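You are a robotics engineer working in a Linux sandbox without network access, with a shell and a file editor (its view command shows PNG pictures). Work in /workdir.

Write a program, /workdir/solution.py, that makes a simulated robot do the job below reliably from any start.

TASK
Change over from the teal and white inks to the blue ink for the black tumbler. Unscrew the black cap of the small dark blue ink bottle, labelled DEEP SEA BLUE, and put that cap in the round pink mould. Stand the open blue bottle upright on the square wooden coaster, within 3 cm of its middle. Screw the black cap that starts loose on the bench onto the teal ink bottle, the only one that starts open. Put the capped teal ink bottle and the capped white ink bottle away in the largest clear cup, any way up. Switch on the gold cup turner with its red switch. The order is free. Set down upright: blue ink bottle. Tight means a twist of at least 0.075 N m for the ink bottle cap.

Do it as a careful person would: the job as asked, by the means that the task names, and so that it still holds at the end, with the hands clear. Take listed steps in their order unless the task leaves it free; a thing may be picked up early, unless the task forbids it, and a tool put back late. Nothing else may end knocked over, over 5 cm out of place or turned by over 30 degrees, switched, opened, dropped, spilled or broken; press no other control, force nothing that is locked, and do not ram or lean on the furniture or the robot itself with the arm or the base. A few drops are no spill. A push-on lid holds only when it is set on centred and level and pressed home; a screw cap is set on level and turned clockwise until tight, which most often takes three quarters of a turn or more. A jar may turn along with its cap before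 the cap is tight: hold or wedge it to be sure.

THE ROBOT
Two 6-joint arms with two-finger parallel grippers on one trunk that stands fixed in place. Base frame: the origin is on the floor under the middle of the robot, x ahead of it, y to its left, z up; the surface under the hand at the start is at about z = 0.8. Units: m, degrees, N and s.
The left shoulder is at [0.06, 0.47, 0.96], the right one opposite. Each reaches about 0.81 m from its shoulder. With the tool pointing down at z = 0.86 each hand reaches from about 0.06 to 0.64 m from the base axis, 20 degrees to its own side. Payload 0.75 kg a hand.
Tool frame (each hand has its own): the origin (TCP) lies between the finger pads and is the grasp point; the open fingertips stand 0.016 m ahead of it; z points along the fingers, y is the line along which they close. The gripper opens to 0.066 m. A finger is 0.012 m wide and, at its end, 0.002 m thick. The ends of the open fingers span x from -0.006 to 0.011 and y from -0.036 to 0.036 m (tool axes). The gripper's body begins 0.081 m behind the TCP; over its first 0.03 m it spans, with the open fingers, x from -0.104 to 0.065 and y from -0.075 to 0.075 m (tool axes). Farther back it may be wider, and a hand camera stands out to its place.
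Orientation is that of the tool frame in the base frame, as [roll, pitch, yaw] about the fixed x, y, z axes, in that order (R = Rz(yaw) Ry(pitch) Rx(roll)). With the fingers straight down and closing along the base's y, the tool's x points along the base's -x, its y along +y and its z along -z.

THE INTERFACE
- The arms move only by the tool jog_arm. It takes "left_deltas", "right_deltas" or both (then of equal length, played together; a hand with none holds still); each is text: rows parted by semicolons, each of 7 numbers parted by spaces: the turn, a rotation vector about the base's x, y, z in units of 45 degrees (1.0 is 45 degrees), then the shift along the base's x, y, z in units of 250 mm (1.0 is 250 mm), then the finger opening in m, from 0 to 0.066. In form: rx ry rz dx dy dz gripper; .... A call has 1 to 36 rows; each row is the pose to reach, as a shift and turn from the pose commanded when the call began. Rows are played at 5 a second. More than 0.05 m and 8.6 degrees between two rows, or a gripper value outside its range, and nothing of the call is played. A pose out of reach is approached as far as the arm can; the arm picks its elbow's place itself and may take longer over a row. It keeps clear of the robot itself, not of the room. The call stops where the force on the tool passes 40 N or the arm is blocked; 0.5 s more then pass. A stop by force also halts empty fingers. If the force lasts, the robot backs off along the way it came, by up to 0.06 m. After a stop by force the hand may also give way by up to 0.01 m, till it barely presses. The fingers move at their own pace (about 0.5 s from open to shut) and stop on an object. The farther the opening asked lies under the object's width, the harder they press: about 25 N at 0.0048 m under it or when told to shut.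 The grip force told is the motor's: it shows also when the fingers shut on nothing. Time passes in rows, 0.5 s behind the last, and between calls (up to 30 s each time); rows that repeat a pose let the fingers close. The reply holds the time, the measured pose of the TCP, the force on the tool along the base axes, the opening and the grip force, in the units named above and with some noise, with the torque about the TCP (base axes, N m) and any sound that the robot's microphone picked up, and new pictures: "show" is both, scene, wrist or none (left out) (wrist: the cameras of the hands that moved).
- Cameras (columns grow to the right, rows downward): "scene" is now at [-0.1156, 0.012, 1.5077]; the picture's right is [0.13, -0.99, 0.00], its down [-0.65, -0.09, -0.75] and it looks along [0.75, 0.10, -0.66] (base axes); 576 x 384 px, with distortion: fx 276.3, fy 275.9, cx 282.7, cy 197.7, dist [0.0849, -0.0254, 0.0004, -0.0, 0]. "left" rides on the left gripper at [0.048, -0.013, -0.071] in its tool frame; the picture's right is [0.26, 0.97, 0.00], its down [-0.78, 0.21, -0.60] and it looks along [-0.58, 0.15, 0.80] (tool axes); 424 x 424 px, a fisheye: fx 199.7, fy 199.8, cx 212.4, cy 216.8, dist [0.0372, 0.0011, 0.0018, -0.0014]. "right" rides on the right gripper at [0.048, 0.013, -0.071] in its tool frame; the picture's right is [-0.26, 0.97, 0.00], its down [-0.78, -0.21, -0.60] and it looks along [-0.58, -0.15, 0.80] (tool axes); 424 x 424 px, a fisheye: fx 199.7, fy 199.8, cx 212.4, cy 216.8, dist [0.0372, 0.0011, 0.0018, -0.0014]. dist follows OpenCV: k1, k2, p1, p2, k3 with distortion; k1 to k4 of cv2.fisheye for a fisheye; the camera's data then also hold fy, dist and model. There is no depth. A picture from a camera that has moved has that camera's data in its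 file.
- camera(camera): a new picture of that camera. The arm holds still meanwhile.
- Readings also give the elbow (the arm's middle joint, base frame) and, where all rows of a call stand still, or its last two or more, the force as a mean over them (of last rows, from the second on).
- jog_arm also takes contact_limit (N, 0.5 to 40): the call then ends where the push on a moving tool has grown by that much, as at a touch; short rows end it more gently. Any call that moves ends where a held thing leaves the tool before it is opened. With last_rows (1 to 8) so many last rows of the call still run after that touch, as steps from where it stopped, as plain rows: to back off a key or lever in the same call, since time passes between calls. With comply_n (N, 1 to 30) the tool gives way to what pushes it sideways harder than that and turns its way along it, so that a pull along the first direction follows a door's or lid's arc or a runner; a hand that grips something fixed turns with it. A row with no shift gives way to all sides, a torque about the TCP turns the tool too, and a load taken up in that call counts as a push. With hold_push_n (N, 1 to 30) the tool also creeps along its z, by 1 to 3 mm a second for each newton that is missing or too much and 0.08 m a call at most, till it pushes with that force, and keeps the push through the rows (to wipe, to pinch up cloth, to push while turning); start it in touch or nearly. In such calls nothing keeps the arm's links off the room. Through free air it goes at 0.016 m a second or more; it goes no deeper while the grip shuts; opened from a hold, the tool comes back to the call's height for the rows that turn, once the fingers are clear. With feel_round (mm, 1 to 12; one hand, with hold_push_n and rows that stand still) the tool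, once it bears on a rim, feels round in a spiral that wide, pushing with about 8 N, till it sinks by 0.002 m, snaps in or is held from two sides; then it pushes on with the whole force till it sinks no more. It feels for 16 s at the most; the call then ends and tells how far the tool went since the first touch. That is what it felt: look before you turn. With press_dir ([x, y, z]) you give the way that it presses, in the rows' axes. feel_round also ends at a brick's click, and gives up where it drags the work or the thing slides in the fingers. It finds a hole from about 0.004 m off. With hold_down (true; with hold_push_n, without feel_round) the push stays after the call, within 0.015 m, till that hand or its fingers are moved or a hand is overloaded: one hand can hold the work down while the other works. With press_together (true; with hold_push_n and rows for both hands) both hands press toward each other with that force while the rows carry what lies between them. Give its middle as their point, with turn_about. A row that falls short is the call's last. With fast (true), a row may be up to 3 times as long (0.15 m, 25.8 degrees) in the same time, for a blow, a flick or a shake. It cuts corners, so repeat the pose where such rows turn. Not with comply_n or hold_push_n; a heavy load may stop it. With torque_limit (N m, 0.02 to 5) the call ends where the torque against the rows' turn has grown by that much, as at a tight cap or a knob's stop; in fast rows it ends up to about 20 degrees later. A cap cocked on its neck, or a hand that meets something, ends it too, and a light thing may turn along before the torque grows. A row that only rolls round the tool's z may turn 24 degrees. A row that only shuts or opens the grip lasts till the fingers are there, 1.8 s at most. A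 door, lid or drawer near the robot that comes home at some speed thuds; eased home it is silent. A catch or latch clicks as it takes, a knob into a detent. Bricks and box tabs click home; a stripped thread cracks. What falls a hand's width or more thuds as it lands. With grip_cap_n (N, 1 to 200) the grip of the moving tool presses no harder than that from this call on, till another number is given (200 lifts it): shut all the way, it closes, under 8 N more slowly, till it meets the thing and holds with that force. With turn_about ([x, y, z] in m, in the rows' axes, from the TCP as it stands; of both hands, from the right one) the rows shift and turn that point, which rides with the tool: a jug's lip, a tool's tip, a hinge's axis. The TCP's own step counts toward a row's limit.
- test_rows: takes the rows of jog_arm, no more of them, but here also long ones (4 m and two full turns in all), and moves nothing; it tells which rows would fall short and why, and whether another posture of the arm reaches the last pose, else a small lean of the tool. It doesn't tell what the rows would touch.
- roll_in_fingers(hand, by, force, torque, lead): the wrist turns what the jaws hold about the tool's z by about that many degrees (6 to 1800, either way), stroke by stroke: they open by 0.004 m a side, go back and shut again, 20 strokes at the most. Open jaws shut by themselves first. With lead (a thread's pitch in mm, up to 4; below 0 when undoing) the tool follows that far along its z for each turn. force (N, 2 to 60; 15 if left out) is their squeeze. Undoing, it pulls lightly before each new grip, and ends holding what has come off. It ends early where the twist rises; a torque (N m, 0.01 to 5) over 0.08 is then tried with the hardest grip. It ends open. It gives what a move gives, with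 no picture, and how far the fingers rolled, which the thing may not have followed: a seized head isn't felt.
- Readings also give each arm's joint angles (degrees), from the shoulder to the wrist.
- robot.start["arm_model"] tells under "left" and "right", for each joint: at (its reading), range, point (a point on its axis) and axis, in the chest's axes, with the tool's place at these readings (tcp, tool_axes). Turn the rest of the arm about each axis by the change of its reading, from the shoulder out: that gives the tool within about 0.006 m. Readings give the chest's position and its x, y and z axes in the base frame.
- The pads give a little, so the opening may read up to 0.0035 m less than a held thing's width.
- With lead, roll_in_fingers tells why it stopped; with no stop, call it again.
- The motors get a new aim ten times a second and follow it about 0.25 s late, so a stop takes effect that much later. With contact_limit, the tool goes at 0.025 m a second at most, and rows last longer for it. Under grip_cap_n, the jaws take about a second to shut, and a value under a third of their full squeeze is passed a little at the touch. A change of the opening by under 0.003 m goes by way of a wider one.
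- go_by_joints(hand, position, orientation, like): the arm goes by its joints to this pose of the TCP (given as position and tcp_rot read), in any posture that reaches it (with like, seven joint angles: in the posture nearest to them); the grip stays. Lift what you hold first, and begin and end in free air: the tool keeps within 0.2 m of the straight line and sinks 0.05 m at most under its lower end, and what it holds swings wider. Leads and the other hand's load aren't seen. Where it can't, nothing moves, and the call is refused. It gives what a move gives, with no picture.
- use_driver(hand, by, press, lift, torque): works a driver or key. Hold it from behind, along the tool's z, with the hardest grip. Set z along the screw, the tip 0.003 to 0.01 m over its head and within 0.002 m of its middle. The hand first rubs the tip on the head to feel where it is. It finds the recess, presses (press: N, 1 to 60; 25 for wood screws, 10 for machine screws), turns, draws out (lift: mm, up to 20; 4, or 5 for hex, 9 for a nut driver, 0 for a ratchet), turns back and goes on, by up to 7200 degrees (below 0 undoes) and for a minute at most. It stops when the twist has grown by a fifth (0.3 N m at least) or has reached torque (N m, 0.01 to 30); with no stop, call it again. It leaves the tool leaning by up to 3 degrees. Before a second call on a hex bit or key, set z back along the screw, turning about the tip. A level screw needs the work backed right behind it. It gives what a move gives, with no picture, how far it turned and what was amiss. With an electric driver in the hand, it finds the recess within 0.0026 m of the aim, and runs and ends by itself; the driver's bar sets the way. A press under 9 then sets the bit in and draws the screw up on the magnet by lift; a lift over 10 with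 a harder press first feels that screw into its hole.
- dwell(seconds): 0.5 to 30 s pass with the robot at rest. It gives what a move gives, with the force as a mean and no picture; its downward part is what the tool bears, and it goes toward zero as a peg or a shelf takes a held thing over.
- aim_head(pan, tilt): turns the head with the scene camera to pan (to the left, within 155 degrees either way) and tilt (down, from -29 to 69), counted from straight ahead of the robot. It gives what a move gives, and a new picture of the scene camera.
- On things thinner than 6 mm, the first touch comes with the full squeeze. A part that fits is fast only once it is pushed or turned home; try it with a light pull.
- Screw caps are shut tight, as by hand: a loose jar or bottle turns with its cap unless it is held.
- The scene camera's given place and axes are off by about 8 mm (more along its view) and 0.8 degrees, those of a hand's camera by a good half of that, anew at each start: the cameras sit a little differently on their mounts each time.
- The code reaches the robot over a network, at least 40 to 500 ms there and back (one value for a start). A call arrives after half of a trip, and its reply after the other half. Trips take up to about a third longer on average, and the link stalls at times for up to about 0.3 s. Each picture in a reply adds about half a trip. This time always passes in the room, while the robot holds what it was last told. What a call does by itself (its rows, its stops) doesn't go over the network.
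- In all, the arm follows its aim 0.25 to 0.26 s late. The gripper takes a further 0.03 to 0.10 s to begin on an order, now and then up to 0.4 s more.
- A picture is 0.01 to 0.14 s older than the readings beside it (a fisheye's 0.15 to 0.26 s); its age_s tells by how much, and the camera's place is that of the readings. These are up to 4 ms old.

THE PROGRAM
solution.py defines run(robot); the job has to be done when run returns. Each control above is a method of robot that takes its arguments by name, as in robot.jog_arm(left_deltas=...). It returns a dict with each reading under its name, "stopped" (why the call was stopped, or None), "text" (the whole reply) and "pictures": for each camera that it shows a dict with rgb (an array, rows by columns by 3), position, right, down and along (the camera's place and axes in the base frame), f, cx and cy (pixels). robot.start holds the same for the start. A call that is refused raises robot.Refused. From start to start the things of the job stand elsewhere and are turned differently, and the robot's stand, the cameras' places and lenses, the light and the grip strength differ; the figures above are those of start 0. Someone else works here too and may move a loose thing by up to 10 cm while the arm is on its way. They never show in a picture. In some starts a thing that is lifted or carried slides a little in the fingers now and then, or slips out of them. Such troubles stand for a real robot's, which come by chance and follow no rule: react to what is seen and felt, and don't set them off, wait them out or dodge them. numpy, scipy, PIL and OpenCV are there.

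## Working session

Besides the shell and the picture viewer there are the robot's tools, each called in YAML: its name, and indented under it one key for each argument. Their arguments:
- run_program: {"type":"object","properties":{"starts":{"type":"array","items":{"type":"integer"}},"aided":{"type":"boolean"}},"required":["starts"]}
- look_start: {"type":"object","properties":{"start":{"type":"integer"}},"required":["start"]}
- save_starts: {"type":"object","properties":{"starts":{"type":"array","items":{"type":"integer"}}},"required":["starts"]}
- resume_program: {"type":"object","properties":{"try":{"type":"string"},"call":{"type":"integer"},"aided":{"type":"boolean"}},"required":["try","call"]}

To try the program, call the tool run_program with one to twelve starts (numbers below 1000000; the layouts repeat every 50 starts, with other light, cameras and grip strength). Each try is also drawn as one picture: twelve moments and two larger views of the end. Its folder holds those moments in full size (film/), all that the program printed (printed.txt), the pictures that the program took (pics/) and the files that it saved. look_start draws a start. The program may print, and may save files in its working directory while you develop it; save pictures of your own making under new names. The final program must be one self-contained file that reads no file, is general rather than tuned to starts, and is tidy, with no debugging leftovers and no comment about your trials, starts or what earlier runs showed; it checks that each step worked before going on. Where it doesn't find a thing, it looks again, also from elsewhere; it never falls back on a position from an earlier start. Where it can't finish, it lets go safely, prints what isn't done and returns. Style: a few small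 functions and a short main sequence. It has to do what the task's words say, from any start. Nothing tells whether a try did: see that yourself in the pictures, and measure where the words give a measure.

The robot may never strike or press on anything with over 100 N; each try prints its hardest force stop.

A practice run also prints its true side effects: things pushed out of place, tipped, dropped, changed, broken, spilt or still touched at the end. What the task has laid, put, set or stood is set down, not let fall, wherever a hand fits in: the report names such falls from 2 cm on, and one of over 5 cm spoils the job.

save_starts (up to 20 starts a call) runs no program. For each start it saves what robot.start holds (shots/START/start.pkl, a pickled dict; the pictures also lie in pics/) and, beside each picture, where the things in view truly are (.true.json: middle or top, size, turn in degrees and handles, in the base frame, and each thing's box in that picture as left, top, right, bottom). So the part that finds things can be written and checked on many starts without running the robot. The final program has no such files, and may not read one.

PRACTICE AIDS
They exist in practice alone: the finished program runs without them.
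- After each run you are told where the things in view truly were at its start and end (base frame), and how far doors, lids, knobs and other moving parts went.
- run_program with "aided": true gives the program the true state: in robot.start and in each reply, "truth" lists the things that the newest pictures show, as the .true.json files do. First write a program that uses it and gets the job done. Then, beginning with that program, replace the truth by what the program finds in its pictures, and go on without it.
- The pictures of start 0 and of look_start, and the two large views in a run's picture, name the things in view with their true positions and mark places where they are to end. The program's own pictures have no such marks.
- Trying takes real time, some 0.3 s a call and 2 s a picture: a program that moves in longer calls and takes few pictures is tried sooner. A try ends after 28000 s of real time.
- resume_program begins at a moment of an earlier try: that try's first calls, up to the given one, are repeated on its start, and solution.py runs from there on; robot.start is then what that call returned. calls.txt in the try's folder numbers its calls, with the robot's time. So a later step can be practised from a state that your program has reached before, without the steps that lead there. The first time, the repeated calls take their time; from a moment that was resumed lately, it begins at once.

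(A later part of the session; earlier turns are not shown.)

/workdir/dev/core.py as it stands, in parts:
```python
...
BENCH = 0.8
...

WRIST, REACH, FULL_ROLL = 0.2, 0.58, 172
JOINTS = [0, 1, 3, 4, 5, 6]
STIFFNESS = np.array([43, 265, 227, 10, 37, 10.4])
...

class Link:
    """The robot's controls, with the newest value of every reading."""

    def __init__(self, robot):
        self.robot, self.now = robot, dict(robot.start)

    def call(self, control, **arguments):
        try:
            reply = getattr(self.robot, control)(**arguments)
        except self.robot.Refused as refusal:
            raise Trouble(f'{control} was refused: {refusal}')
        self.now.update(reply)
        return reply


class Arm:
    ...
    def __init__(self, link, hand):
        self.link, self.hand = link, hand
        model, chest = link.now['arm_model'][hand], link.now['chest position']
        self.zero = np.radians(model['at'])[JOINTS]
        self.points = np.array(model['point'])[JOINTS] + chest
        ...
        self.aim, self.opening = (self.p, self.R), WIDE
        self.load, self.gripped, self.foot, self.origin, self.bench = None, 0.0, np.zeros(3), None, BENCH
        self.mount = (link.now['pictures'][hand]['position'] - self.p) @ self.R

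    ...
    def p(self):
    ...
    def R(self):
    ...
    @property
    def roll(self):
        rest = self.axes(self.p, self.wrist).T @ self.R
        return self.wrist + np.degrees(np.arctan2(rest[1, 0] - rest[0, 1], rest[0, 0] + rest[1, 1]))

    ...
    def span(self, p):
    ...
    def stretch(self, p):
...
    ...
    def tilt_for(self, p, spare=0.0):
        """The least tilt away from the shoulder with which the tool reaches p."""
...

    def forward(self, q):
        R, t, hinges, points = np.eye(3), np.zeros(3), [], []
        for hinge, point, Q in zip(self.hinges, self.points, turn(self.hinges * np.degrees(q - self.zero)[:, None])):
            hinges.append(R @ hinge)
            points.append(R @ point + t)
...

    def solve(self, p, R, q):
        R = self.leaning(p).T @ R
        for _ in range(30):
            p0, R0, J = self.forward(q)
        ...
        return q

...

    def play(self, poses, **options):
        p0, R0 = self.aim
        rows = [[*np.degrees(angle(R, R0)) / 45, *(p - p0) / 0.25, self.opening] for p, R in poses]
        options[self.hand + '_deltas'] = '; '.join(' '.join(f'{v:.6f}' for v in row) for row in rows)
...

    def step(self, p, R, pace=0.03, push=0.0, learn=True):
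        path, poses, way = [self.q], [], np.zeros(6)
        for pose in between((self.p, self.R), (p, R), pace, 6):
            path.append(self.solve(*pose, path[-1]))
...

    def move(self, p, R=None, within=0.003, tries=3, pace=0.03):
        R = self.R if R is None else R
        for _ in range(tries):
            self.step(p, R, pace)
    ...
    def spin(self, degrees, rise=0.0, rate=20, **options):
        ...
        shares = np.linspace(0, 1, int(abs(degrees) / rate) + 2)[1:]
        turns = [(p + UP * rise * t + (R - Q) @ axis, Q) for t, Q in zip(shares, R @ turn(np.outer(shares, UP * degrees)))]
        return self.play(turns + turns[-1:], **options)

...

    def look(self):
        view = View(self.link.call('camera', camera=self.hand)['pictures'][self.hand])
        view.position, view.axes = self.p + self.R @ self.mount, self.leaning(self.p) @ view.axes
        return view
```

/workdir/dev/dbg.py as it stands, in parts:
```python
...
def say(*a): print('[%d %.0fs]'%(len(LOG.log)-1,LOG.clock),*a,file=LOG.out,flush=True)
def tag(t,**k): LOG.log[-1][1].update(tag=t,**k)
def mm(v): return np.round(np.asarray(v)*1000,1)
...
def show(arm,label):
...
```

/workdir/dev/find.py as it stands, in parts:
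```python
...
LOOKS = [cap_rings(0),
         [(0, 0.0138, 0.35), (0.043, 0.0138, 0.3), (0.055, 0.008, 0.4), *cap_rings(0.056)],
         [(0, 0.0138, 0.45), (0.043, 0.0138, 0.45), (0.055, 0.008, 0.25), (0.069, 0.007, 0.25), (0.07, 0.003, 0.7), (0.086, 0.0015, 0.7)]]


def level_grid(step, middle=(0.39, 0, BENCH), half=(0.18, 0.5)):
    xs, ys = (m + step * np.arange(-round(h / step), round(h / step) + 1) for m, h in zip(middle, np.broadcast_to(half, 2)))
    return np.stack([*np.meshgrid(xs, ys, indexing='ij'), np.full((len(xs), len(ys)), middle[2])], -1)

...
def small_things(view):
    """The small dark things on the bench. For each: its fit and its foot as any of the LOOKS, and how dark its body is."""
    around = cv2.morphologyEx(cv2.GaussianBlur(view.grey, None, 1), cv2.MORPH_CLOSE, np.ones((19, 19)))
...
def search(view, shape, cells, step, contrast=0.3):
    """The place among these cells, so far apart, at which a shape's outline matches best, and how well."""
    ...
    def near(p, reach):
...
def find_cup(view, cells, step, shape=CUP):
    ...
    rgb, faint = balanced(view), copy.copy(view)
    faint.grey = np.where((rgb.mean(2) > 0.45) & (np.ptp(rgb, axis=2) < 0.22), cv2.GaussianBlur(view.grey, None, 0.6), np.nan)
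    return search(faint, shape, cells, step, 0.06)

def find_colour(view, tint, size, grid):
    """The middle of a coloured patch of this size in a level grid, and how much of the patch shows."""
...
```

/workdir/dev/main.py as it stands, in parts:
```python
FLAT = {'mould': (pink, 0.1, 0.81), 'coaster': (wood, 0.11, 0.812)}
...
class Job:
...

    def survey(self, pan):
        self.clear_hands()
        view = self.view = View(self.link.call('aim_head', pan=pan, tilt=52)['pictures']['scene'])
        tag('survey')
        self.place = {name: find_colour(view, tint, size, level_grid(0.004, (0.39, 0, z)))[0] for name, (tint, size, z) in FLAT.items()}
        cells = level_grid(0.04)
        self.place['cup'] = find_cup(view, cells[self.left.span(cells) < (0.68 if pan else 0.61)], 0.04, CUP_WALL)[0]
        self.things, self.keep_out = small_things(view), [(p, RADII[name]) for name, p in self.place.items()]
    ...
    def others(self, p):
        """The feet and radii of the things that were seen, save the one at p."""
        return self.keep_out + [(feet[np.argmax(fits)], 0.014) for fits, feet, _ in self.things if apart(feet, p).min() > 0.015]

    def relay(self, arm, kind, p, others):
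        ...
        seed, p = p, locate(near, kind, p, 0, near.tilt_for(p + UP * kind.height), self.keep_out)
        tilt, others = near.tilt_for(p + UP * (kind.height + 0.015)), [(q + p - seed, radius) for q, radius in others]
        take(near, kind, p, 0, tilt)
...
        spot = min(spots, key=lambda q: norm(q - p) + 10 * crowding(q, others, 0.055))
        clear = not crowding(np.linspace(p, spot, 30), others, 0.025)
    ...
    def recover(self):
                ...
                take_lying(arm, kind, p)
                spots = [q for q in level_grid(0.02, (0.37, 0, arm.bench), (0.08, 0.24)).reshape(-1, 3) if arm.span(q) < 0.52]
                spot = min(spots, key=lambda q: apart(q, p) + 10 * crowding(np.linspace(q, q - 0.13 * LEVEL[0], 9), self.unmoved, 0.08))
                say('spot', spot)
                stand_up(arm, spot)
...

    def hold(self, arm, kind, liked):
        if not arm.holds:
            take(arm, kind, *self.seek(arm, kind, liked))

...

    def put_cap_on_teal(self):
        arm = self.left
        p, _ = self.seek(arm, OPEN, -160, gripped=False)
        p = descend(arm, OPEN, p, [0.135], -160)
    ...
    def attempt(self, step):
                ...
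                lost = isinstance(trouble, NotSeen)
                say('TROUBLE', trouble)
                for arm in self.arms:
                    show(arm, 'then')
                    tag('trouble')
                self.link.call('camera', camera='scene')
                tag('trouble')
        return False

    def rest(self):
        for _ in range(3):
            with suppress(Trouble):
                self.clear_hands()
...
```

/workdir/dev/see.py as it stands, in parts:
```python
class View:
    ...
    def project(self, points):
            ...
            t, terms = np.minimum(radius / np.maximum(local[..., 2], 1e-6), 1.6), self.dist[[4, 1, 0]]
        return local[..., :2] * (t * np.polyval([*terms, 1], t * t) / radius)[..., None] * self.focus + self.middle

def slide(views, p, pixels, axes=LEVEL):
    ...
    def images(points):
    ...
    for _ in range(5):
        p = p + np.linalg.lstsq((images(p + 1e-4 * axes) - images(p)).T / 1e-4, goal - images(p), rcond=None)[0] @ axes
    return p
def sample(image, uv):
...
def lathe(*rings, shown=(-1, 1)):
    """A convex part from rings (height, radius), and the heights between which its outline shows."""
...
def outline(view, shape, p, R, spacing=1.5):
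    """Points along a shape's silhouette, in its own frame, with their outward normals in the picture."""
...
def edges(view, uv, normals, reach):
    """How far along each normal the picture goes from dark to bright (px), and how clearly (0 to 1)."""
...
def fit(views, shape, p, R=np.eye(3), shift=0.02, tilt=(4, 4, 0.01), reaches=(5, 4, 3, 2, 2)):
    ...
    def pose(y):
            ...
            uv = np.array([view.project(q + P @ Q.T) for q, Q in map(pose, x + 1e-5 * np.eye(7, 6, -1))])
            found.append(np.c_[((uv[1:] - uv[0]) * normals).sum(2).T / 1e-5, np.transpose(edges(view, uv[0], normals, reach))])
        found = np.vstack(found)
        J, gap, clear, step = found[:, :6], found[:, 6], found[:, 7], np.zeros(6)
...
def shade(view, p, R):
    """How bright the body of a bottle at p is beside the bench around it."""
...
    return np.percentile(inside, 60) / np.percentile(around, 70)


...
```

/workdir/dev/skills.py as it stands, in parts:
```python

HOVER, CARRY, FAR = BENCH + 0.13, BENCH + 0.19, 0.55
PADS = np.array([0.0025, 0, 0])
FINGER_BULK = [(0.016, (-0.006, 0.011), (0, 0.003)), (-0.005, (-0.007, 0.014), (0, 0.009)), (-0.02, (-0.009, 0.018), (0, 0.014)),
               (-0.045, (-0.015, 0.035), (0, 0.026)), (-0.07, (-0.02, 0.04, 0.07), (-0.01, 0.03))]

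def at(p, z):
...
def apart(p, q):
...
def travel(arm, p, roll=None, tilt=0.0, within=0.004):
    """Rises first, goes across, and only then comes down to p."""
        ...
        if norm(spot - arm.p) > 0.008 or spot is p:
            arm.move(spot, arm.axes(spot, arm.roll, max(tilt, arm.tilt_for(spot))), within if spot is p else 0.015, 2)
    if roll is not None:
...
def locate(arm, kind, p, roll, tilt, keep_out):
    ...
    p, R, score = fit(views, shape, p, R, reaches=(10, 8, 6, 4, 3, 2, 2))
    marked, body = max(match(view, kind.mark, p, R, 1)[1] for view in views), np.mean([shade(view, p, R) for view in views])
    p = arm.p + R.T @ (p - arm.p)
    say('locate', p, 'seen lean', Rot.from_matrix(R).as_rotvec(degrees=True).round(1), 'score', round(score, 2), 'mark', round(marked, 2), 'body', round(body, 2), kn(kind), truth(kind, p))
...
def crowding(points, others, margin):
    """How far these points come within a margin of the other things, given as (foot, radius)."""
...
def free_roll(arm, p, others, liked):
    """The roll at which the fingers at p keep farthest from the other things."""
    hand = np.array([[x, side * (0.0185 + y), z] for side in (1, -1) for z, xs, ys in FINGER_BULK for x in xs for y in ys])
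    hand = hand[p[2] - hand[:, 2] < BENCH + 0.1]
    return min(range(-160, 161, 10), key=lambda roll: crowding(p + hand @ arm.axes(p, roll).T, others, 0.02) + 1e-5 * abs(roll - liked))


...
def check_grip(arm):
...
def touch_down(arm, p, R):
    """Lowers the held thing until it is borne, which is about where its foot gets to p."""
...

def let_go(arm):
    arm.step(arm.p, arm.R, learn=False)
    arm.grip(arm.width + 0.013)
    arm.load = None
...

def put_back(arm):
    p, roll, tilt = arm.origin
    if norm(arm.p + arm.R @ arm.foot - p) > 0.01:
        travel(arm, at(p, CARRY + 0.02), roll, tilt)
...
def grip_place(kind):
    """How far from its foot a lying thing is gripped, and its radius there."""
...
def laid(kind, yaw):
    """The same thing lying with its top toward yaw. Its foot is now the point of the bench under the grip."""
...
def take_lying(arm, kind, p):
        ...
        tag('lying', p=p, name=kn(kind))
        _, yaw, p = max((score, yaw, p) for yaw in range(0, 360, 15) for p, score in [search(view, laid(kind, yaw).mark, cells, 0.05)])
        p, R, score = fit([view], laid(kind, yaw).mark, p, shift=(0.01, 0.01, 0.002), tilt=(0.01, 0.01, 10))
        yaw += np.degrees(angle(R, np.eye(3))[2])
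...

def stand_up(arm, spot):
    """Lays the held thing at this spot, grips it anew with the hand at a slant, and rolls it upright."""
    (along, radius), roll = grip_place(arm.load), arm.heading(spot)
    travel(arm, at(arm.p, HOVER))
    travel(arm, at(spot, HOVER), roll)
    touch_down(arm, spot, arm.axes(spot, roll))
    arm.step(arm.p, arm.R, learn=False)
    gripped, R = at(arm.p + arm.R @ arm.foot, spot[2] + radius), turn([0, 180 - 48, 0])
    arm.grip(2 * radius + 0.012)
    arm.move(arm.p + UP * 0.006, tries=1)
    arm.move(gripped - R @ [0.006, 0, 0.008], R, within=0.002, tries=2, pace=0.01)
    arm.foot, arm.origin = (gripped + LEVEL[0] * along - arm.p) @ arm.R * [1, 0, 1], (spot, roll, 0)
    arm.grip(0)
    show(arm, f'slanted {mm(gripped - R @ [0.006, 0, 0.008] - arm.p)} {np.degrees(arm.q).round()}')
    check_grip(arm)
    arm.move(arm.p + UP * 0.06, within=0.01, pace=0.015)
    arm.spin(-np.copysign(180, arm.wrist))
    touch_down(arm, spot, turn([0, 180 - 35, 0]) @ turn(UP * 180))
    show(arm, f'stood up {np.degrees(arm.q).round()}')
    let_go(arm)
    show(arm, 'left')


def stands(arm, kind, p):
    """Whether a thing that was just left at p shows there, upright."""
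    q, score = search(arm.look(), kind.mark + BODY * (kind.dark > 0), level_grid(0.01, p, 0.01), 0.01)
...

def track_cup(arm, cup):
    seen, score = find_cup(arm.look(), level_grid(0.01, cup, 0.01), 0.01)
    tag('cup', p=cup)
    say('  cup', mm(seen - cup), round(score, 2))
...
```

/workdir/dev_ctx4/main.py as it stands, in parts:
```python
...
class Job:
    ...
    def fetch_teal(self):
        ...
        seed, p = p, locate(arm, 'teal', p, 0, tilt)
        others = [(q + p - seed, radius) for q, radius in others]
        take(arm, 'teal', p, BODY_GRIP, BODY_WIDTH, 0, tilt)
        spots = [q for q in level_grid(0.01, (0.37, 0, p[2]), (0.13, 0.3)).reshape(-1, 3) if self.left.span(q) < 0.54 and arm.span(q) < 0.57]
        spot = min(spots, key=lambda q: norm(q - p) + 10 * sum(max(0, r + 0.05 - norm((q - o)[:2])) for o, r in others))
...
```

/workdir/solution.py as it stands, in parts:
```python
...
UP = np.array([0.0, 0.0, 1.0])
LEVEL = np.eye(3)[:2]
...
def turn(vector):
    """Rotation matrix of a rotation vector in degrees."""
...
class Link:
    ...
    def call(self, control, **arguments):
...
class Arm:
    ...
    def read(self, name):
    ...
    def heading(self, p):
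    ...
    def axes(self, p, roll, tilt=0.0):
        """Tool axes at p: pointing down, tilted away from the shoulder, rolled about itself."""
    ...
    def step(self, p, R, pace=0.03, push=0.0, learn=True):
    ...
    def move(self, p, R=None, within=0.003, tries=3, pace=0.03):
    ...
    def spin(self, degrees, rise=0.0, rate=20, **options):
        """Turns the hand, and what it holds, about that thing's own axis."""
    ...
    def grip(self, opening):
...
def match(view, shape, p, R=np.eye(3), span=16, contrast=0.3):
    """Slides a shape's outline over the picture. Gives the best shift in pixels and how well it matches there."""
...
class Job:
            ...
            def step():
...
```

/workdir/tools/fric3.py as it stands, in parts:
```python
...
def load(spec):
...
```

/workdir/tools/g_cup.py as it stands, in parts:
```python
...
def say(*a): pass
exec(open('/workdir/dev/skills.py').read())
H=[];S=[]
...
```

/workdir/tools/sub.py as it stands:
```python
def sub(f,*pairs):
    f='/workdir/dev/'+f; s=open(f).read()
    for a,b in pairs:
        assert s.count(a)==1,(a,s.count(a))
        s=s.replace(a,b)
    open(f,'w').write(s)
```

```bash
cd /workdir/tools && python3 - <<'E'
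from sub import sub
s=open('/workdir/dev/skills.py').read()
a=s.index('def stand_up'); b=s.index('def stands')
s=s[:a]+'''def stand_up(arm, spot):
    """Lays the held thing at this spot, grips it anew with the hand at a slant, and rolls it upright."""
    (along, radius), roll = grip_place(arm.load), arm.heading(spot)
    first, last = (turn([0, 180 - slant, 0]) for slant in ((46, 40) if arm.load.dark else (43, 35)))
    travel(arm, at(arm.p, HOVER))
    travel(arm, at(spot, HOVER), roll)
    touch_down(arm, spot, arm.axes(spot, roll))
    arm.step(arm.p, arm.R, learn=False)
    gripped = at(arm.p + arm.R @ arm.foot, spot[2] + radius)
    arm.grip(2 * radius + 0.012)
    arm.move(arm.p + UP * 0.006, tries=1)
    arm.move(gripped - first @ [0.005, 0, 0.007], first, within=0.002, tries=2, pace=0.01)
    arm.foot, arm.origin = (gripped + LEVEL[0] * along - arm.p) @ arm.R * [1, 0, 1], (spot, roll, 0)
    arm.grip(0)
    show(arm, f'slanted {mm(gripped - first @ [0.005, 0, 0.007] - arm.p)}')
    check_grip(arm)
    arm.move(arm.p + UP * 0.06, within=0.01, pace=0.015)
    arm.spin(-np.copysign(180, arm.wrist))
    touch_down(arm, spot, last @ turn(UP * 180))
    show(arm, 'stood up')
    let_go(arm)
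    show(arm, 'left')


'''+s[b:]
open('/workdir/dev/skills.py','w').write(s)
sub('main.py',("""                say('TROUBLE', trouble)
                for arm in self.arms:
                    show(arm, 'then')
                    tag('trouble')
                self.link.call('camera', camera='scene')
                tag('trouble')
""","""                show_trouble(self, trouble)
"""))
open('/workdir/dev/dbg.py','a').write('''

def show_trouble(job,trouble):
    say('TROUBLE',trouble)
    for arm in job.arms: show(arm,'then'); tag('trouble')
    job.link.call('camera',camera='scene'); tag('trouble')
''')
E
cat > strip.py <<'E'
"""Builds the final solution.py from dev/ without the debugging lines."""
import re
parts=[open(f'/workdir/dev/{n}.py').read().strip('\n') for n in('core','see','find','skills','main')]
lines=[l for l in '\n\n\n'.join(parts).split('\n') if not re.match(r'\s*(say\(|tag\(|show\(|show_trouble\(|robot = Log|robot\.dump)',l)]
open('/workdir/solution.py','w').write('\n'.join(lines)+'\n')
E
python3 strip.py; cd ..; python3 -m pyflakes solution.py; wc solution.py; awk 'length>125' solution.py | wc -l; awk 'length>140' solution.py
```

```text
 1092  6349 48786 solution.py
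13
    alike = cv2.matchTemplate(arm.look().grey[v - 20:v + 20, u - 20:u + 20], before.grey[v - 16:v + 16, u - 16:u + 16], cv2.TM_CCOEFF_NORMED).max()
        spots = [q for q in level_grid(0.01, (0.37, 0, p[2]), (0.13, 0.3)).reshape(-1, 3) if arm.stretch(q) < FAR - 0.025 and near.stretch(q) < 0.57]
python3.13: No module named pyflakes
```

```bash
cd /workdir/tools && python3 strip.py && cp ../solution.py /tmp/before_tidy.py && python3 - <<'E'
from sub import sub
def head(f,text):
    f='/workdir/dev/'+f; s=open(f).read().lstrip('\n'); open(f,'w').write(text+s)
head('core.py','''"""Changes the bench over from the teal and white inks to the blue one.

The head's camera tells roughly where the things are. A hand's camera then measures each of them just before it
is handled, by fitting its outline. To undo or tighten a cap, one hand turns it while the other holds the bottle.
Lengths are in metres and angles in degrees, save the joint angles q, which are in radians.
"""
''')
head('see.py','\n\n# Measuring things in pictures\n\n')
head('find.py','\n\n# Finding things\n\n')
head('skills.py','\n\n# Handling things\n\n')
head('main.py','\n\n# The job\n\n# The flat things: tint, width and the height at which they show.\n')
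sub('core.py',
("WRIST, REACH, FULL_ROLL = 0.2, 0.58, 172\n","# The wrist's distance behind the TCP, its reach from the shoulder, and the range of the last joint.\nWRIST, REACH, FULL_ROLL = 0.2, 0.58, 172\n\n# The joints that move, their stiffness, how far friction holds each back, and how far it sags.\n"),
("class Link:","# Moving the arms\n\nclass Link:"),
("""        self.load, self.gripped, self.foot, self.origin, self.bench = None, 0.0, np.zeros(3), None, BENCH
""","""        self.load, self.gripped, self.foot, self.origin = None, 0.0, np.zeros(3), None
        self.bench = BENCH
"""),
("    def roll(self):\n","    def roll(self):\n        \"\"\"The tool's turn about itself, counted as in axes().\"\"\"\n"),
("    def forward(self, q):\n","    def forward(self, q):\n        \"\"\"The tool's place, its axes and the Jacobian at these joint angles.\"\"\"\n"),
("    def solve(self, p, R, q):\n","    def solve(self, p, R, q):\n        \"\"\"The joint angles near q that put the tool at p, R.\"\"\"\n"),
("    def play(self, poses, **options):\n","    def play(self, poses, **options):\n        \"\"\"Commands these poses as they are, in one call.\"\"\"\n"),
("    def step(self, p, R, pace=0.03, push=0.0, learn=True):\n","    def step(self, p, R, pace=0.03, push=0.0, learn=True):\n        \"\"\"Goes straight to a pose, and learns the joints' sag and friction from what it misses.\"\"\"\n"),
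("    def move(self, p, R=None, within=0.003, tries=3, pace=0.03):\n","    def move(self, p, R=None, within=0.003, tries=3, pace=0.03):\n        \"\"\"Steps to a pose until the tool is read there.\"\"\"\n"),
("    def look(self):\n","    def look(self):\n        \"\"\"A picture of the hand's camera, with that camera's corrected pose.\"\"\"\n"),
("        for hinge, point, Q in zip(self.hinges, self.points, turn(self.hinges * np.degrees(q - self.zero)[:, None])):\n",
 "        turns = turn(self.hinges * np.degrees(q - self.zero)[:, None])\n        for hinge, point, Q in zip(self.hinges, self.points, turns):\n"),
("""        turns = [(p + UP * rise * t + (R - Q) @ axis, Q) for t, Q in zip(shares, R @ turn(np.outer(shares, UP * degrees)))]
        return self.play(turns + turns[-1:], **options)""","""        turned = R @ turn(np.outer(shares, UP * degrees))
        poses = [(p + UP * rise * t + (R - Q) @ axis, Q) for t, Q in zip(shares, turned)]
        return self.play(poses + poses[-1:], **options)"""),
)
sub('see.py',
("        return local[..., :2] * (t * np.polyval([*terms, 1], t * t) / radius)[..., None] * self.focus + self.middle",
 "        scale = t * np.polyval([*terms, 1], t * t) / radius\n        return local[..., :2] * scale[..., None] * self.focus + self.middle"),
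("        p = p + np.linalg.lstsq((images(p + 1e-4 * axes) - images(p)).T / 1e-4, goal - images(p), rcond=None)[0] @ axes",
 "        slopes = (images(p + 1e-4 * axes) - images(p)).T / 1e-4\n        p = p + np.linalg.lstsq(slopes, goal - images(p), rcond=None)[0] @ axes"),
("""            found.append(np.c_[((uv[1:] - uv[0]) * normals).sum(2).T / 1e-5, np.transpose(edges(view, uv[0], normals, reach))])
""","""            slopes = ((uv[1:] - uv[0]) * normals).sum(2).T / 1e-5
            found.append(np.column_stack([slopes, *edges(view, uv[0], normals, reach)]))
"""),
("""    inside, around = (sample(view.grey, view.project(p + lathe(ring)[0] @ R.T)[None]) for ring in ((0.012, 0.009), (0, 0.03)))
""","""    inside, around = (sample(view.grey, view.project(p + lathe(ring)[0] @ R.T)[None])
                      for ring in ((0.012, 0.009), (0, 0.03)))
"""),
)
sub('find.py',
("(0.069, 0.007, 0.25), (0.07, 0.003, 0.7), (0.086, 0.0015, 0.7)]]","(0.069, 0.007, 0.25),\n          (0.07, 0.003, 0.7), (0.086, 0.0015, 0.7)]]"),
("""    xs, ys = (m + step * np.arange(-round(h / step), round(h / step) + 1) for m, h in zip(middle, np.broadcast_to(half, 2)))
""","""    \"\"\"Points so far apart on a level rectangle, which by default is the bench's working area.\"\"\"
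    counts = [round(h / step) for h in np.broadcast_to(half, 2)]
    xs, ys = (m + step * np.arange(-count, count + 1) for m, count in zip(middle, counts))
"""),
("""    faint.grey = np.where((rgb.mean(2) > 0.45) & (np.ptp(rgb, axis=2) < 0.22), cv2.GaussianBlur(view.grey, None, 0.6), np.nan)
""","""    pale = (rgb.mean(2) > 0.45) & (np.ptp(rgb, axis=2) < 0.22)
    faint.grey = np.where(pale, cv2.GaussianBlur(view.grey, None, 0.6), np.nan)
"""),
("The small dark things on the bench. For each: its fit and its foot as any of the LOOKS, and how dark its body is.","The small dark things on the bench: for each, its fit and foot as any of the LOOKS, and its body's darkness."),
)
sub('skills.py',
("HOVER, CARRY, FAR = BENCH + 0.13, BENCH + 0.19, 0.55\nPADS = np.array([0.0025, 0, 0])\nFINGER_BULK = [(0.016, (-0.006, 0.011), (0, 0.003)), (-0.005, (-0.007, 0.014), (0, 0.009)), (-0.02, (-0.009, 0.018), (0, 0.014)),\n               (-0.045, (-0.015, 0.035), (0, 0.026)), (-0.07, (-0.02, 0.04, 0.07), (-0.01, 0.03))]",
"""# The heights of an empty and a loaded hand on its way, and how far from its shoulder a hand works upright.
HOVER, CARRY, FAR = BENCH + 0.13, BENCH + 0.19, 0.55

# In tool axes: the middle of the pads, and sections through a finger as z, the span in x and the span in y.
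PADS = np.array([0.0025, 0, 0])
FINGER_BULK = [(0.016, (-0.006, 0.011), (0, 0.003)), (-0.005, (-0.007, 0.014), (0, 0.009)),
               (-0.02, (-0.009, 0.018), (0, 0.014)), (-0.045, (-0.015, 0.035), (0, 0.026)),
               (-0.07, (-0.02, 0.04, 0.07), (-0.01, 0.03))]"""),
("            arm.move(spot, arm.axes(spot, arm.roll, max(tilt, arm.tilt_for(spot))), within if spot is p else 0.015, 2)",
 "            R = arm.axes(spot, arm.roll, max(tilt, arm.tilt_for(spot)))\n            arm.move(spot, R, within if spot is p else 0.015, tries=2)"),
("    marked, body = max(match(view, kind.mark, p, R, 1)[1] for view in views), np.mean([shade(view, p, R) for view in views])\n",
 "    marked = max(match(view, kind.mark, p, R, 1)[1] for view in views)\n    body = np.mean([shade(view, p, R) for view in views])\n"),
("""    hand = np.array([[x, side * (0.0185 + y), z] for side in (1, -1) for z, xs, ys in FINGER_BULK for x in xs for y in ys])
    hand = hand[p[2] - hand[:, 2] < BENCH + 0.1]
    return min(range(-160, 161, 10), key=lambda roll: crowding(p + hand @ arm.axes(p, roll).T, others, 0.02) + 1e-5 * abs(roll - liked))
""","""    hand = np.array([[x, side * (0.0185 + y), z] for z, xs, ys in FINGER_BULK if p[2] - z < BENCH + 0.1
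                     for side in (1, -1) for x in xs for y in ys])
    return min(range(-160, 161, 10),
               key=lambda roll: crowding(p + hand @ arm.axes(p, roll).T, others, 0.02) + 1e-5 * abs(roll - liked))
"""),
("def put_back(arm):\n","def put_back(arm):\n    \"\"\"Sets the held thing down where it was taken from.\"\"\"\n"),
("def let_go(arm):\n","def let_go(arm):\n    \"\"\"Stops pressing, opens the fingers and rises clear.\"\"\"\n"),
("""        _, yaw, p = max((score, yaw, p) for yaw in range(0, 360, 15) for p, score in [search(view, laid(kind, yaw).mark, cells, 0.05)])
""","""        found = {yaw: search(view, laid(kind, yaw).mark, cells, 0.05) for yaw in range(0, 360, 15)}
        yaw, (p, _) = max(found.items(), key=lambda item: item[1][1])
"""),
("""    alike = cv2.matchTemplate(arm.look().grey[v - 20:v + 20, u - 20:u + 20], before.grey[v - 16:v + 16, u - 16:u + 16], cv2.TM_CCOEFF_NORMED).max()
""","""    patches = arm.look().grey[v - 20:v + 20, u - 20:u + 20], before.grey[v - 16:v + 16, u - 16:u + 16]
    alike = cv2.matchTemplate(*patches, cv2.TM_CCOEFF_NORMED).max()
"""),
("def track_cup(arm, cup):\n","def track_cup(arm, cup):\n    \"\"\"Follows the cup in the hand's picture.\"\"\"\n"),
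)
sub('main.py',
("    def survey(self, pan):\n","    def survey(self, pan):\n        \"\"\"Looks over the bench with the head's camera. Only a second look takes in the edge of the arm's reach.\"\"\"\n"),
("""        self.place = {name: find_colour(view, tint, size, level_grid(0.004, (0.39, 0, z)))[0] for name, (tint, size, z) in FLAT.items()}
""","""        self.place = {name: find_colour(view, tint, size, level_grid(0.004, (0.39, 0, z)))[0]
                      for name, (tint, size, z) in FLAT.items()}
"""),
("""        return self.keep_out + [(feet[np.argmax(fits)], 0.014) for fits, feet, _ in self.things if apart(feet, p).min() > 0.015]
""","""        small = [(feet[np.argmax(fits)], 0.014) for fits, feet, _ in self.things if apart(feet, p).min() > 0.015]
        return self.keep_out + small
"""),
("""        tilt, others = near.tilt_for(p + UP * (kind.height + 0.015)), [(q + p - seed, radius) for q, radius in others]
""","""        others = [(q + p - seed, radius) for q, radius in others]
        tilt = near.tilt_for(p + UP * (kind.height + 0.015))
"""),
("""        spots = [q for q in level_grid(0.01, (0.37, 0, p[2]), (0.13, 0.3)).reshape(-1, 3) if arm.stretch(q) < FAR - 0.025 and near.stretch(q) < 0.57]
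""","""        spots = level_grid(0.01, (0.37, 0, p[2]), (0.13, 0.3))
        spots = spots[(arm.stretch(spots) < FAR - 0.025) & (near.stretch(spots) < 0.57)]
"""),
("""                spots = [q for q in level_grid(0.02, (0.37, 0, arm.bench), (0.08, 0.24)).reshape(-1, 3) if arm.span(q) < 0.52]
                spot = min(spots, key=lambda q: apart(q, p) + 10 * crowding(np.linspace(q, q - 0.13 * LEVEL[0], 9), self.unmoved, 0.08))
""","""                spots = level_grid(0.02, (0.37, 0, arm.bench), (0.08, 0.24))
                behind = np.outer(np.linspace(0, 0.13, 9), LEVEL[0])
                spot = min(spots[arm.span(spots) < 0.52],
                           key=lambda q: apart(q, p) + 10 * crowding(q - behind, self.unmoved, 0.08))
"""),
("    def hold(self, arm, kind, liked):\n","    def hold(self, arm, kind, liked):\n        \"\"\"Fetches a thing, unless the hand still has it from the step before.\"\"\"\n"),
("    def put_cap_on_teal(self):\n","    def put_cap_on_teal(self):\n        \"\"\"The empty hand first learns the way down onto the nozzle, which the held cap will hide.\"\"\"\n"),
("    def rest(self):\n","    def rest(self):\n        \"\"\"Leaves the hands empty and clear of the things.\"\"\"\n"),
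)
E
python3 strip.py; cd ..; python3 -m py_compile solution.py; wc solution.py; awk 'length>120 {print FILENAME": "FNR": "length}' solution.py; grep -nE "say\(|tag\(|show\(|Log|truth|mm\(|kn\(" solution.py
```

```text
 1152  6739 51314 solution.py
```

```bash
cd /workdir; ls; wc -l solution.py; sed -n 1,330p solution.py
```

```text
__pycache__
dev
dev_bak_0330
dev_ctx4
mk.sh
pics
runs
shots
solution.py
start0
tools
view
1152 solution.py
"""Changes the bench over from the teal and white inks to the blue one.

The head's camera tells roughly where the things are. A hand's camera then measures each of them just before it
is handled, by fitting its outline. To undo or tighten a cap, one hand turns it while the other holds the bottle.
Lengths are in metres and angles in degrees, save the joint angles q, which are in radians.
"""
import copy
import warnings
from collections import namedtuple
from contextlib import contextmanager, suppress

import cv2
import numpy as np
from scipy.spatial.transform import Rotation as Rot

BENCH = 0.8
UP = np.array([0.0, 0.0, 1.0])
LEVEL = np.eye(3)[:2]
WIDE = 0.066

# The wrist's distance behind the TCP, its reach from the shoulder, and the range of the last joint.
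WRIST, REACH, FULL_ROLL = 0.2, 0.58, 172

# The joints that move, their stiffness, how far friction holds each back, and how far it sags.
JOINTS = [0, 1, 3, 4, 5, 6]
STIFFNESS = np.array([43, 265, 227, 10, 37, 10.4])
SLACK = np.radians([0.13, 0.4, 0.4, 0.08, 0.13, 0.12])
SAG = np.radians([0, -0.1, -0.38, 0, 0, 0])


class Trouble(Exception):
    """A step did not work."""


class NotSeen(Trouble):
    """A thing is not where it was looked for."""


class Slipped(Trouble):
    """A held thing left the fingers."""


def need(condition, otherwise, kind=Trouble):
    if not condition:
        raise kind(otherwise)


def norm(v):
    return np.linalg.norm(v, axis=-1)


def turn(vector):
    """Rotation matrix of a rotation vector in degrees."""
    return Rot.from_rotvec(vector, degrees=True).as_matrix()


def angle(a, b):
    """Rotation vector in radians that takes the axes b to the axes a."""
    return Rot.from_matrix(a @ b.T).as_rotvec()


def between(start, end, pace, degrees):
    """Even steps from one pose to another, none of them longer than asked."""
    shift, twist = end[0] - start[0], np.degrees(angle(end[1], start[1]))
    count = int(np.ceil(max(norm(shift) / pace, norm(twist) / degrees, 1)))
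    return [(start[0] + t * shift, turn(t * twist) @ start[1]) for t in np.arange(1, count + 1) / count]


# Moving the arms

class Link:
    """The robot's controls, with the newest value of every reading."""

    def __init__(self, robot):
        self.robot, self.now = robot, dict(robot.start)

    def call(self, control, **arguments):
        try:
            reply = getattr(self.robot, control)(**arguments)
        except self.robot.Refused as refusal:
            raise Trouble(f'{control} was refused: {refusal}')
        self.now.update(reply)
        return reply


class Arm:
    """One arm. Its commands lead the wanted pose by the sag and friction of the soft joints."""

    def __init__(self, link, hand):
        self.link, self.hand = link, hand
        model, chest = link.now['arm_model'][hand], link.now['chest position']
        self.zero = np.radians(model['at'])[JOINTS]
        self.points = np.array(model['point'])[JOINTS] + chest
        self.hinges = np.array(model['axis'])[JOINTS]
        self.hinges /= norm(self.hinges)[:, None]
        self.tool = np.array(model['tcp']) + chest, Rot.from_matrix(np.array(model['tool_axes']).T).as_matrix()
        self.shoulder = self.points[1]
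        self.slack, self.sag = SLACK.copy(), SAG.copy()
        self.lean = np.zeros(3)
        self.aim, self.opening = (self.p, self.R), WIDE
        self.load, self.gripped, self.foot, self.origin = None, 0.0, np.zeros(3), None
        self.bench = BENCH
        self.mount = (link.now['pictures'][hand]['position'] - self.p) @ self.R

    def read(self, name):
        return np.array(self.link.now[f'{self.hand}_{name}'])

    @property
    def p(self):
        return self.read('position')

    @property
    def R(self):
        return self.leaning(self.p) @ Rot.from_euler('xyz', self.read('tcp_rot'), degrees=True).as_matrix()

    @property
    def width(self):
        return float(self.read('gripper_width'))

    @property
    def holds(self):
        return self.opening == 0 and self.width > 0.005

    @property
    def q(self):
        return self.solve(self.p, self.R, np.radians(self.read('joint angles'))[JOINTS])

    @property
    def wrist(self):
        """The angle of the last joint, clockwise seen from behind the tool."""
        return np.degrees(self.q[5]) * np.sign(self.hinges[5] @ self.tool[1][:, 2])

    @property
    def roll(self):
        """The tool's turn about itself, counted as in axes()."""
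        rest = self.axes(self.p, self.wrist).T @ self.R
        return self.wrist + np.degrees(np.arctan2(rest[1, 0] - rest[0, 1], rest[0, 0] + rest[1, 1]))

    @property
    def give(self):
        """How far the tool yields upward for each newton."""
        return (self.forward(self.q)[2][2] ** 2 / STIFFNESS).sum()

    def span(self, p):
        return norm((p - self.shoulder)[..., :2])

    def stretch(self, p):
        """How far from the shoulder the wrist is when the hand truly stands upright over p."""
        return self.span(p) - WRIST * np.radians(self.lean[1])

    def heading(self, p):
        return np.degrees(np.arctan2(*(p - self.shoulder)[1::-1]))

    def leaning(self, p):
        """The turn from the tool's axes as read to its true ones. It swings round with the arm."""
        return turn(turn(UP * self.heading(p)) @ self.lean)

    def learn_lean(self, R):
        """Takes note that something upright is seen with the axes R."""
        self.lean = np.degrees(angle(R.T @ self.leaning(self.p), np.eye(3))) @ turn(UP * self.heading(self.p))

    def tilt_for(self, p, spare=0.0):
        """The least tilt away from the shoulder with which the tool reaches p."""
        tilts = np.radians(np.arange(61) + self.lean[1])
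        wrist = np.hypot(self.span(p) - WRIST * np.sin(tilts), p[2] - self.shoulder[2] + WRIST * np.cos(tilts))
        need(wrist.min() <= REACH, f'a place is too far for the {self.hand} arm')
        return float(np.argmax(wrist <= max(REACH - spare, wrist.min())))

    def axes(self, p, roll, tilt=0.0):
        """Tool axes at p: pointing down, tilted away from the shoulder, rolled about itself."""
        return Rot.from_euler('ZYZ', [self.heading(p), 180 - tilt, roll], degrees=True).as_matrix()

    def forward(self, q):
        """The tool's place, its axes and the Jacobian at these joint angles."""
        R, t, hinges, points = np.eye(3), np.zeros(3), [], []
        turns = turn(self.hinges * np.degrees(q - self.zero)[:, None])
        for hinge, point, Q in zip(self.hinges, self.points, turns):
            hinges.append(R @ hinge)
            points.append(R @ point + t)
            t, R = t + R @ (point - Q @ point), R @ Q
        p = R @ self.tool[0] + t
        return p, R @ self.tool[1], np.vstack([np.cross(hinges, p - points).T, np.transpose(hinges)])

    def solve(self, p, R, q):
        """The joint angles near q that put the tool at p, R."""
        R = self.leaning(p).T @ R
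        for _ in range(30):
            p0, R0, J = self.forward(q)
            error = np.r_[p - p0, angle(R, R0)]
            if np.abs(error).max() < 1e-6:
                break
            step = np.linalg.solve(J.T @ J + 1e-6 * np.eye(6), J.T @ error)
            q = q + step * min(1, 0.3 / np.abs(step).max())
        return q

    def lead(self, q, way, push=0.0):
        """The command that brings joints going this way to q, where the tool pushes down with so many newtons."""
        q = np.r_[q[:5], np.clip(q[5], *np.radians([-FULL_ROLL, FULL_ROLL]))]
        p, R, J = self.forward(q)
        load = np.radians([0, self.span(p - WRIST * R[:, 2]), 0, 0, 0, 0])
        return self.forward(q + self.sag - 2.7 * load + way * (self.slack + 1.7 * load) - push * J[2] / STIFFNESS)[:2]

    def play(self, poses, **options):
        """Commands these poses as they are, in one call."""
        p0, R0 = self.aim
        rows = [[*np.degrees(angle(R, R0)) / 45, *(p - p0) / 0.25, self.opening] for p, R in poses]
        options[self.hand + '_deltas'] = '; '.join(' '.join(f'{v:.6f}' for v in row) for row in rows)
        reply = self.link.call('jog_arm', **options)
        self.aim = self.lead(self.q, 0) if reply['stopped'] or 'out of reach' in reply['text'] else poses[-1]
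        return reply

    def step(self, p, R, pace=0.03, push=0.0, learn=True):
        """Goes straight to a pose, and learns the joints' sag and friction from what it misses."""
        path, poses, way = [self.q], [], np.zeros(6)
        for pose in between((self.p, self.R), (p, R), pace, 6):
            path.append(self.solve(*pose, path[-1]))
        for i, q in enumerate(path):
            ahead = (path[min(i + 2, len(path) - 1)] - path[max(min(i - 1, len(path) - 4), 0)]) / np.radians(0.05)
            way = way + np.clip(np.clip(ahead, -1, 1) - way, -0.7, 0.7)
            poses.append(self.lead(q, way, push * (i > 0)))
        way = np.clip(ahead, -1, 1)
        poses += [self.lead(q, way, push)] * 2 + [self.lead(q, way * (1 if push else 0.3), push)]
        poses = [pose for a, b in zip([self.aim] + poses, poses) for pose in between(a, b, 0.048, 8.3)]
        for i in range(0, len(poses), 36):
            stopped = self.play(poses[i:i + 36])['stopped']
            need(not stopped, stopped, Slipped if 'left the tool' in str(stopped) else Trouble)
        need(norm(self.p - p) < 0.035, f'the {self.hand} hand did not get to its place')
        miss = (q - self.q) * (np.abs(way) == 1) / 4
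        if learn and np.abs(miss).max() < np.radians(0.3):
            self.sag = np.clip(self.sag + miss, SAG - SLACK, SAG + SLACK)
            self.slack = np.clip(self.slack + miss * way, 0.2 * SLACK, 2 * SLACK)

    def move(self, p, R=None, within=0.003, tries=3, pace=0.03):
        """Steps to a pose until the tool is read there."""
        R = self.R if R is None else R
        for _ in range(tries):
            self.step(p, R, pace)
            if norm(self.p - p) < within and norm(angle(self.R, R)) < 0.015:
                break

    def spin(self, degrees, rise=0.0, rate=20, **options):
        """Turns the hand, and what it holds, about that thing's own axis."""
        (p, R), axis = self.aim, np.clip(self.foot, 0, [0.004, 0, 0]) * self.holds
        degrees = np.clip(self.wrist + degrees, -FULL_ROLL, FULL_ROLL) - self.wrist
        shares = np.linspace(0, 1, int(abs(degrees) / rate) + 2)[1:]
        turned = R @ turn(np.outer(shares, UP * degrees))
        poses = [(p + UP * rise * t + (R - Q) @ axis, Q) for t, Q in zip(shares, turned)]
        return self.play(poses + poses[-1:], **options)

    def swing(self, p, R, like):
        """Goes by the joints, for a change of posture in free air."""
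        R = self.leaning(p).T @ R
        with warnings.catch_warnings():
            warnings.simplefilter('ignore')
            orientation = Rot.from_matrix(R).as_euler('xyz', degrees=True).tolist()
        self.link.call('go_by_joints', hand=self.hand, position=p.tolist(), orientation=orientation, like=like)
        self.aim = p, R

    def grip(self, opening):
        if opening != self.opening:
            self.opening = opening
            self.play([self.aim] * 4)
        return self.width

    def look(self):
        """A picture of the hand's camera, with that camera's corrected pose."""
        view = View(self.link.call('camera', camera=self.hand)['pictures'][self.hand])
        view.position, view.axes = self.p + self.R @ self.mount, self.leaning(self.p) @ view.axes
        return view


# Measuring things in pictures

class View:
    """A picture with its camera."""

    def __init__(self, picture):
        self.rgb = picture['rgb'].astype(np.float32)
        self.grey = self.rgb.mean(2)
        self.position = np.array(picture['position'])
        self.axes = Rot.from_matrix(np.transpose([picture['right'], picture['down'], picture['along']])).as_matrix()
        self.focus = np.array([picture['f'], picture.get('fy', picture['f'])])
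        self.middle = np.array([picture['cx'], picture['cy']])
        self.dist = np.array(picture['dist'], float)

    def project(self, points):
        local = (points - self.position) @ self.axes
        radius = norm(local[..., :2]) + 1e-12
        if len(self.dist) == 4:
            t, terms = np.arctan2(radius, local[..., 2]), self.dist[::-1]
        else:
            t, terms = np.minimum(radius / np.maximum(local[..., 2], 1e-6), 1.6), self.dist[[4, 1, 0]]
        scale = t * np.polyval([*terms, 1], t * t) / radius
        return local[..., :2] * scale[..., None] * self.focus + self.middle


def slide(views, p, pixels, axes=LEVEL):
    """Where p gets to along these axes (rows) when its images move by so many pixels."""
    def images(points):
        return np.hstack([view.project(points) for view in views])

    goal = images(p) + np.ravel(pixels)
    for _ in range(5):
        slopes = (images(p + 1e-4 * axes) - images(p)).T / 1e-4
        p = p + np.linalg.lstsq(slopes, goal - images(p), rcond=None)[0] @ axes
    return p


def sample(image, uv):
    uv = uv.astype(np.float32)
    return cv2.remap(image, uv[..., 0], uv[..., 1], cv2.INTER_CUBIC)


def lathe(*rings, shown=(-1, 1)):
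    """A convex part from rings (height, radius), and the heights between which its outline shows."""
    a = np.linspace(0, 2 * np.pi, 32, endpoint=False)
    return np.vstack([np.c_[r * np.cos(a), r * np.sin(a), np.full(32, z)] for z, r in rings]), shown


def cap_shape(z, shown_from=-1):
    return [lathe((z, 0.0105), (z + 0.013, 0.0105), (z + 0.016, 0.007), shown=(shown_from, 1)),
            lathe((z + 0.016, 0.0056), (z + 0.033, 0.0051), (z + 0.034, 0.0047))]


def finger_shape(opening):
    corners = np.array([[9.6, -0.2, 16], [0.2, -0.2, 16], [9.6, 0.7, 16], [0.2, 0.7, 16],
                        [18, 3.3, -20], [-12, 3.3, -20], [18, 15.3, -20], [-11, 16.6, -20]]) / 1000
    return [((corners + [0, opening / 2, 0]) * [1, side, 1], (-0.008, 1)) for side in (1, -1)]
```

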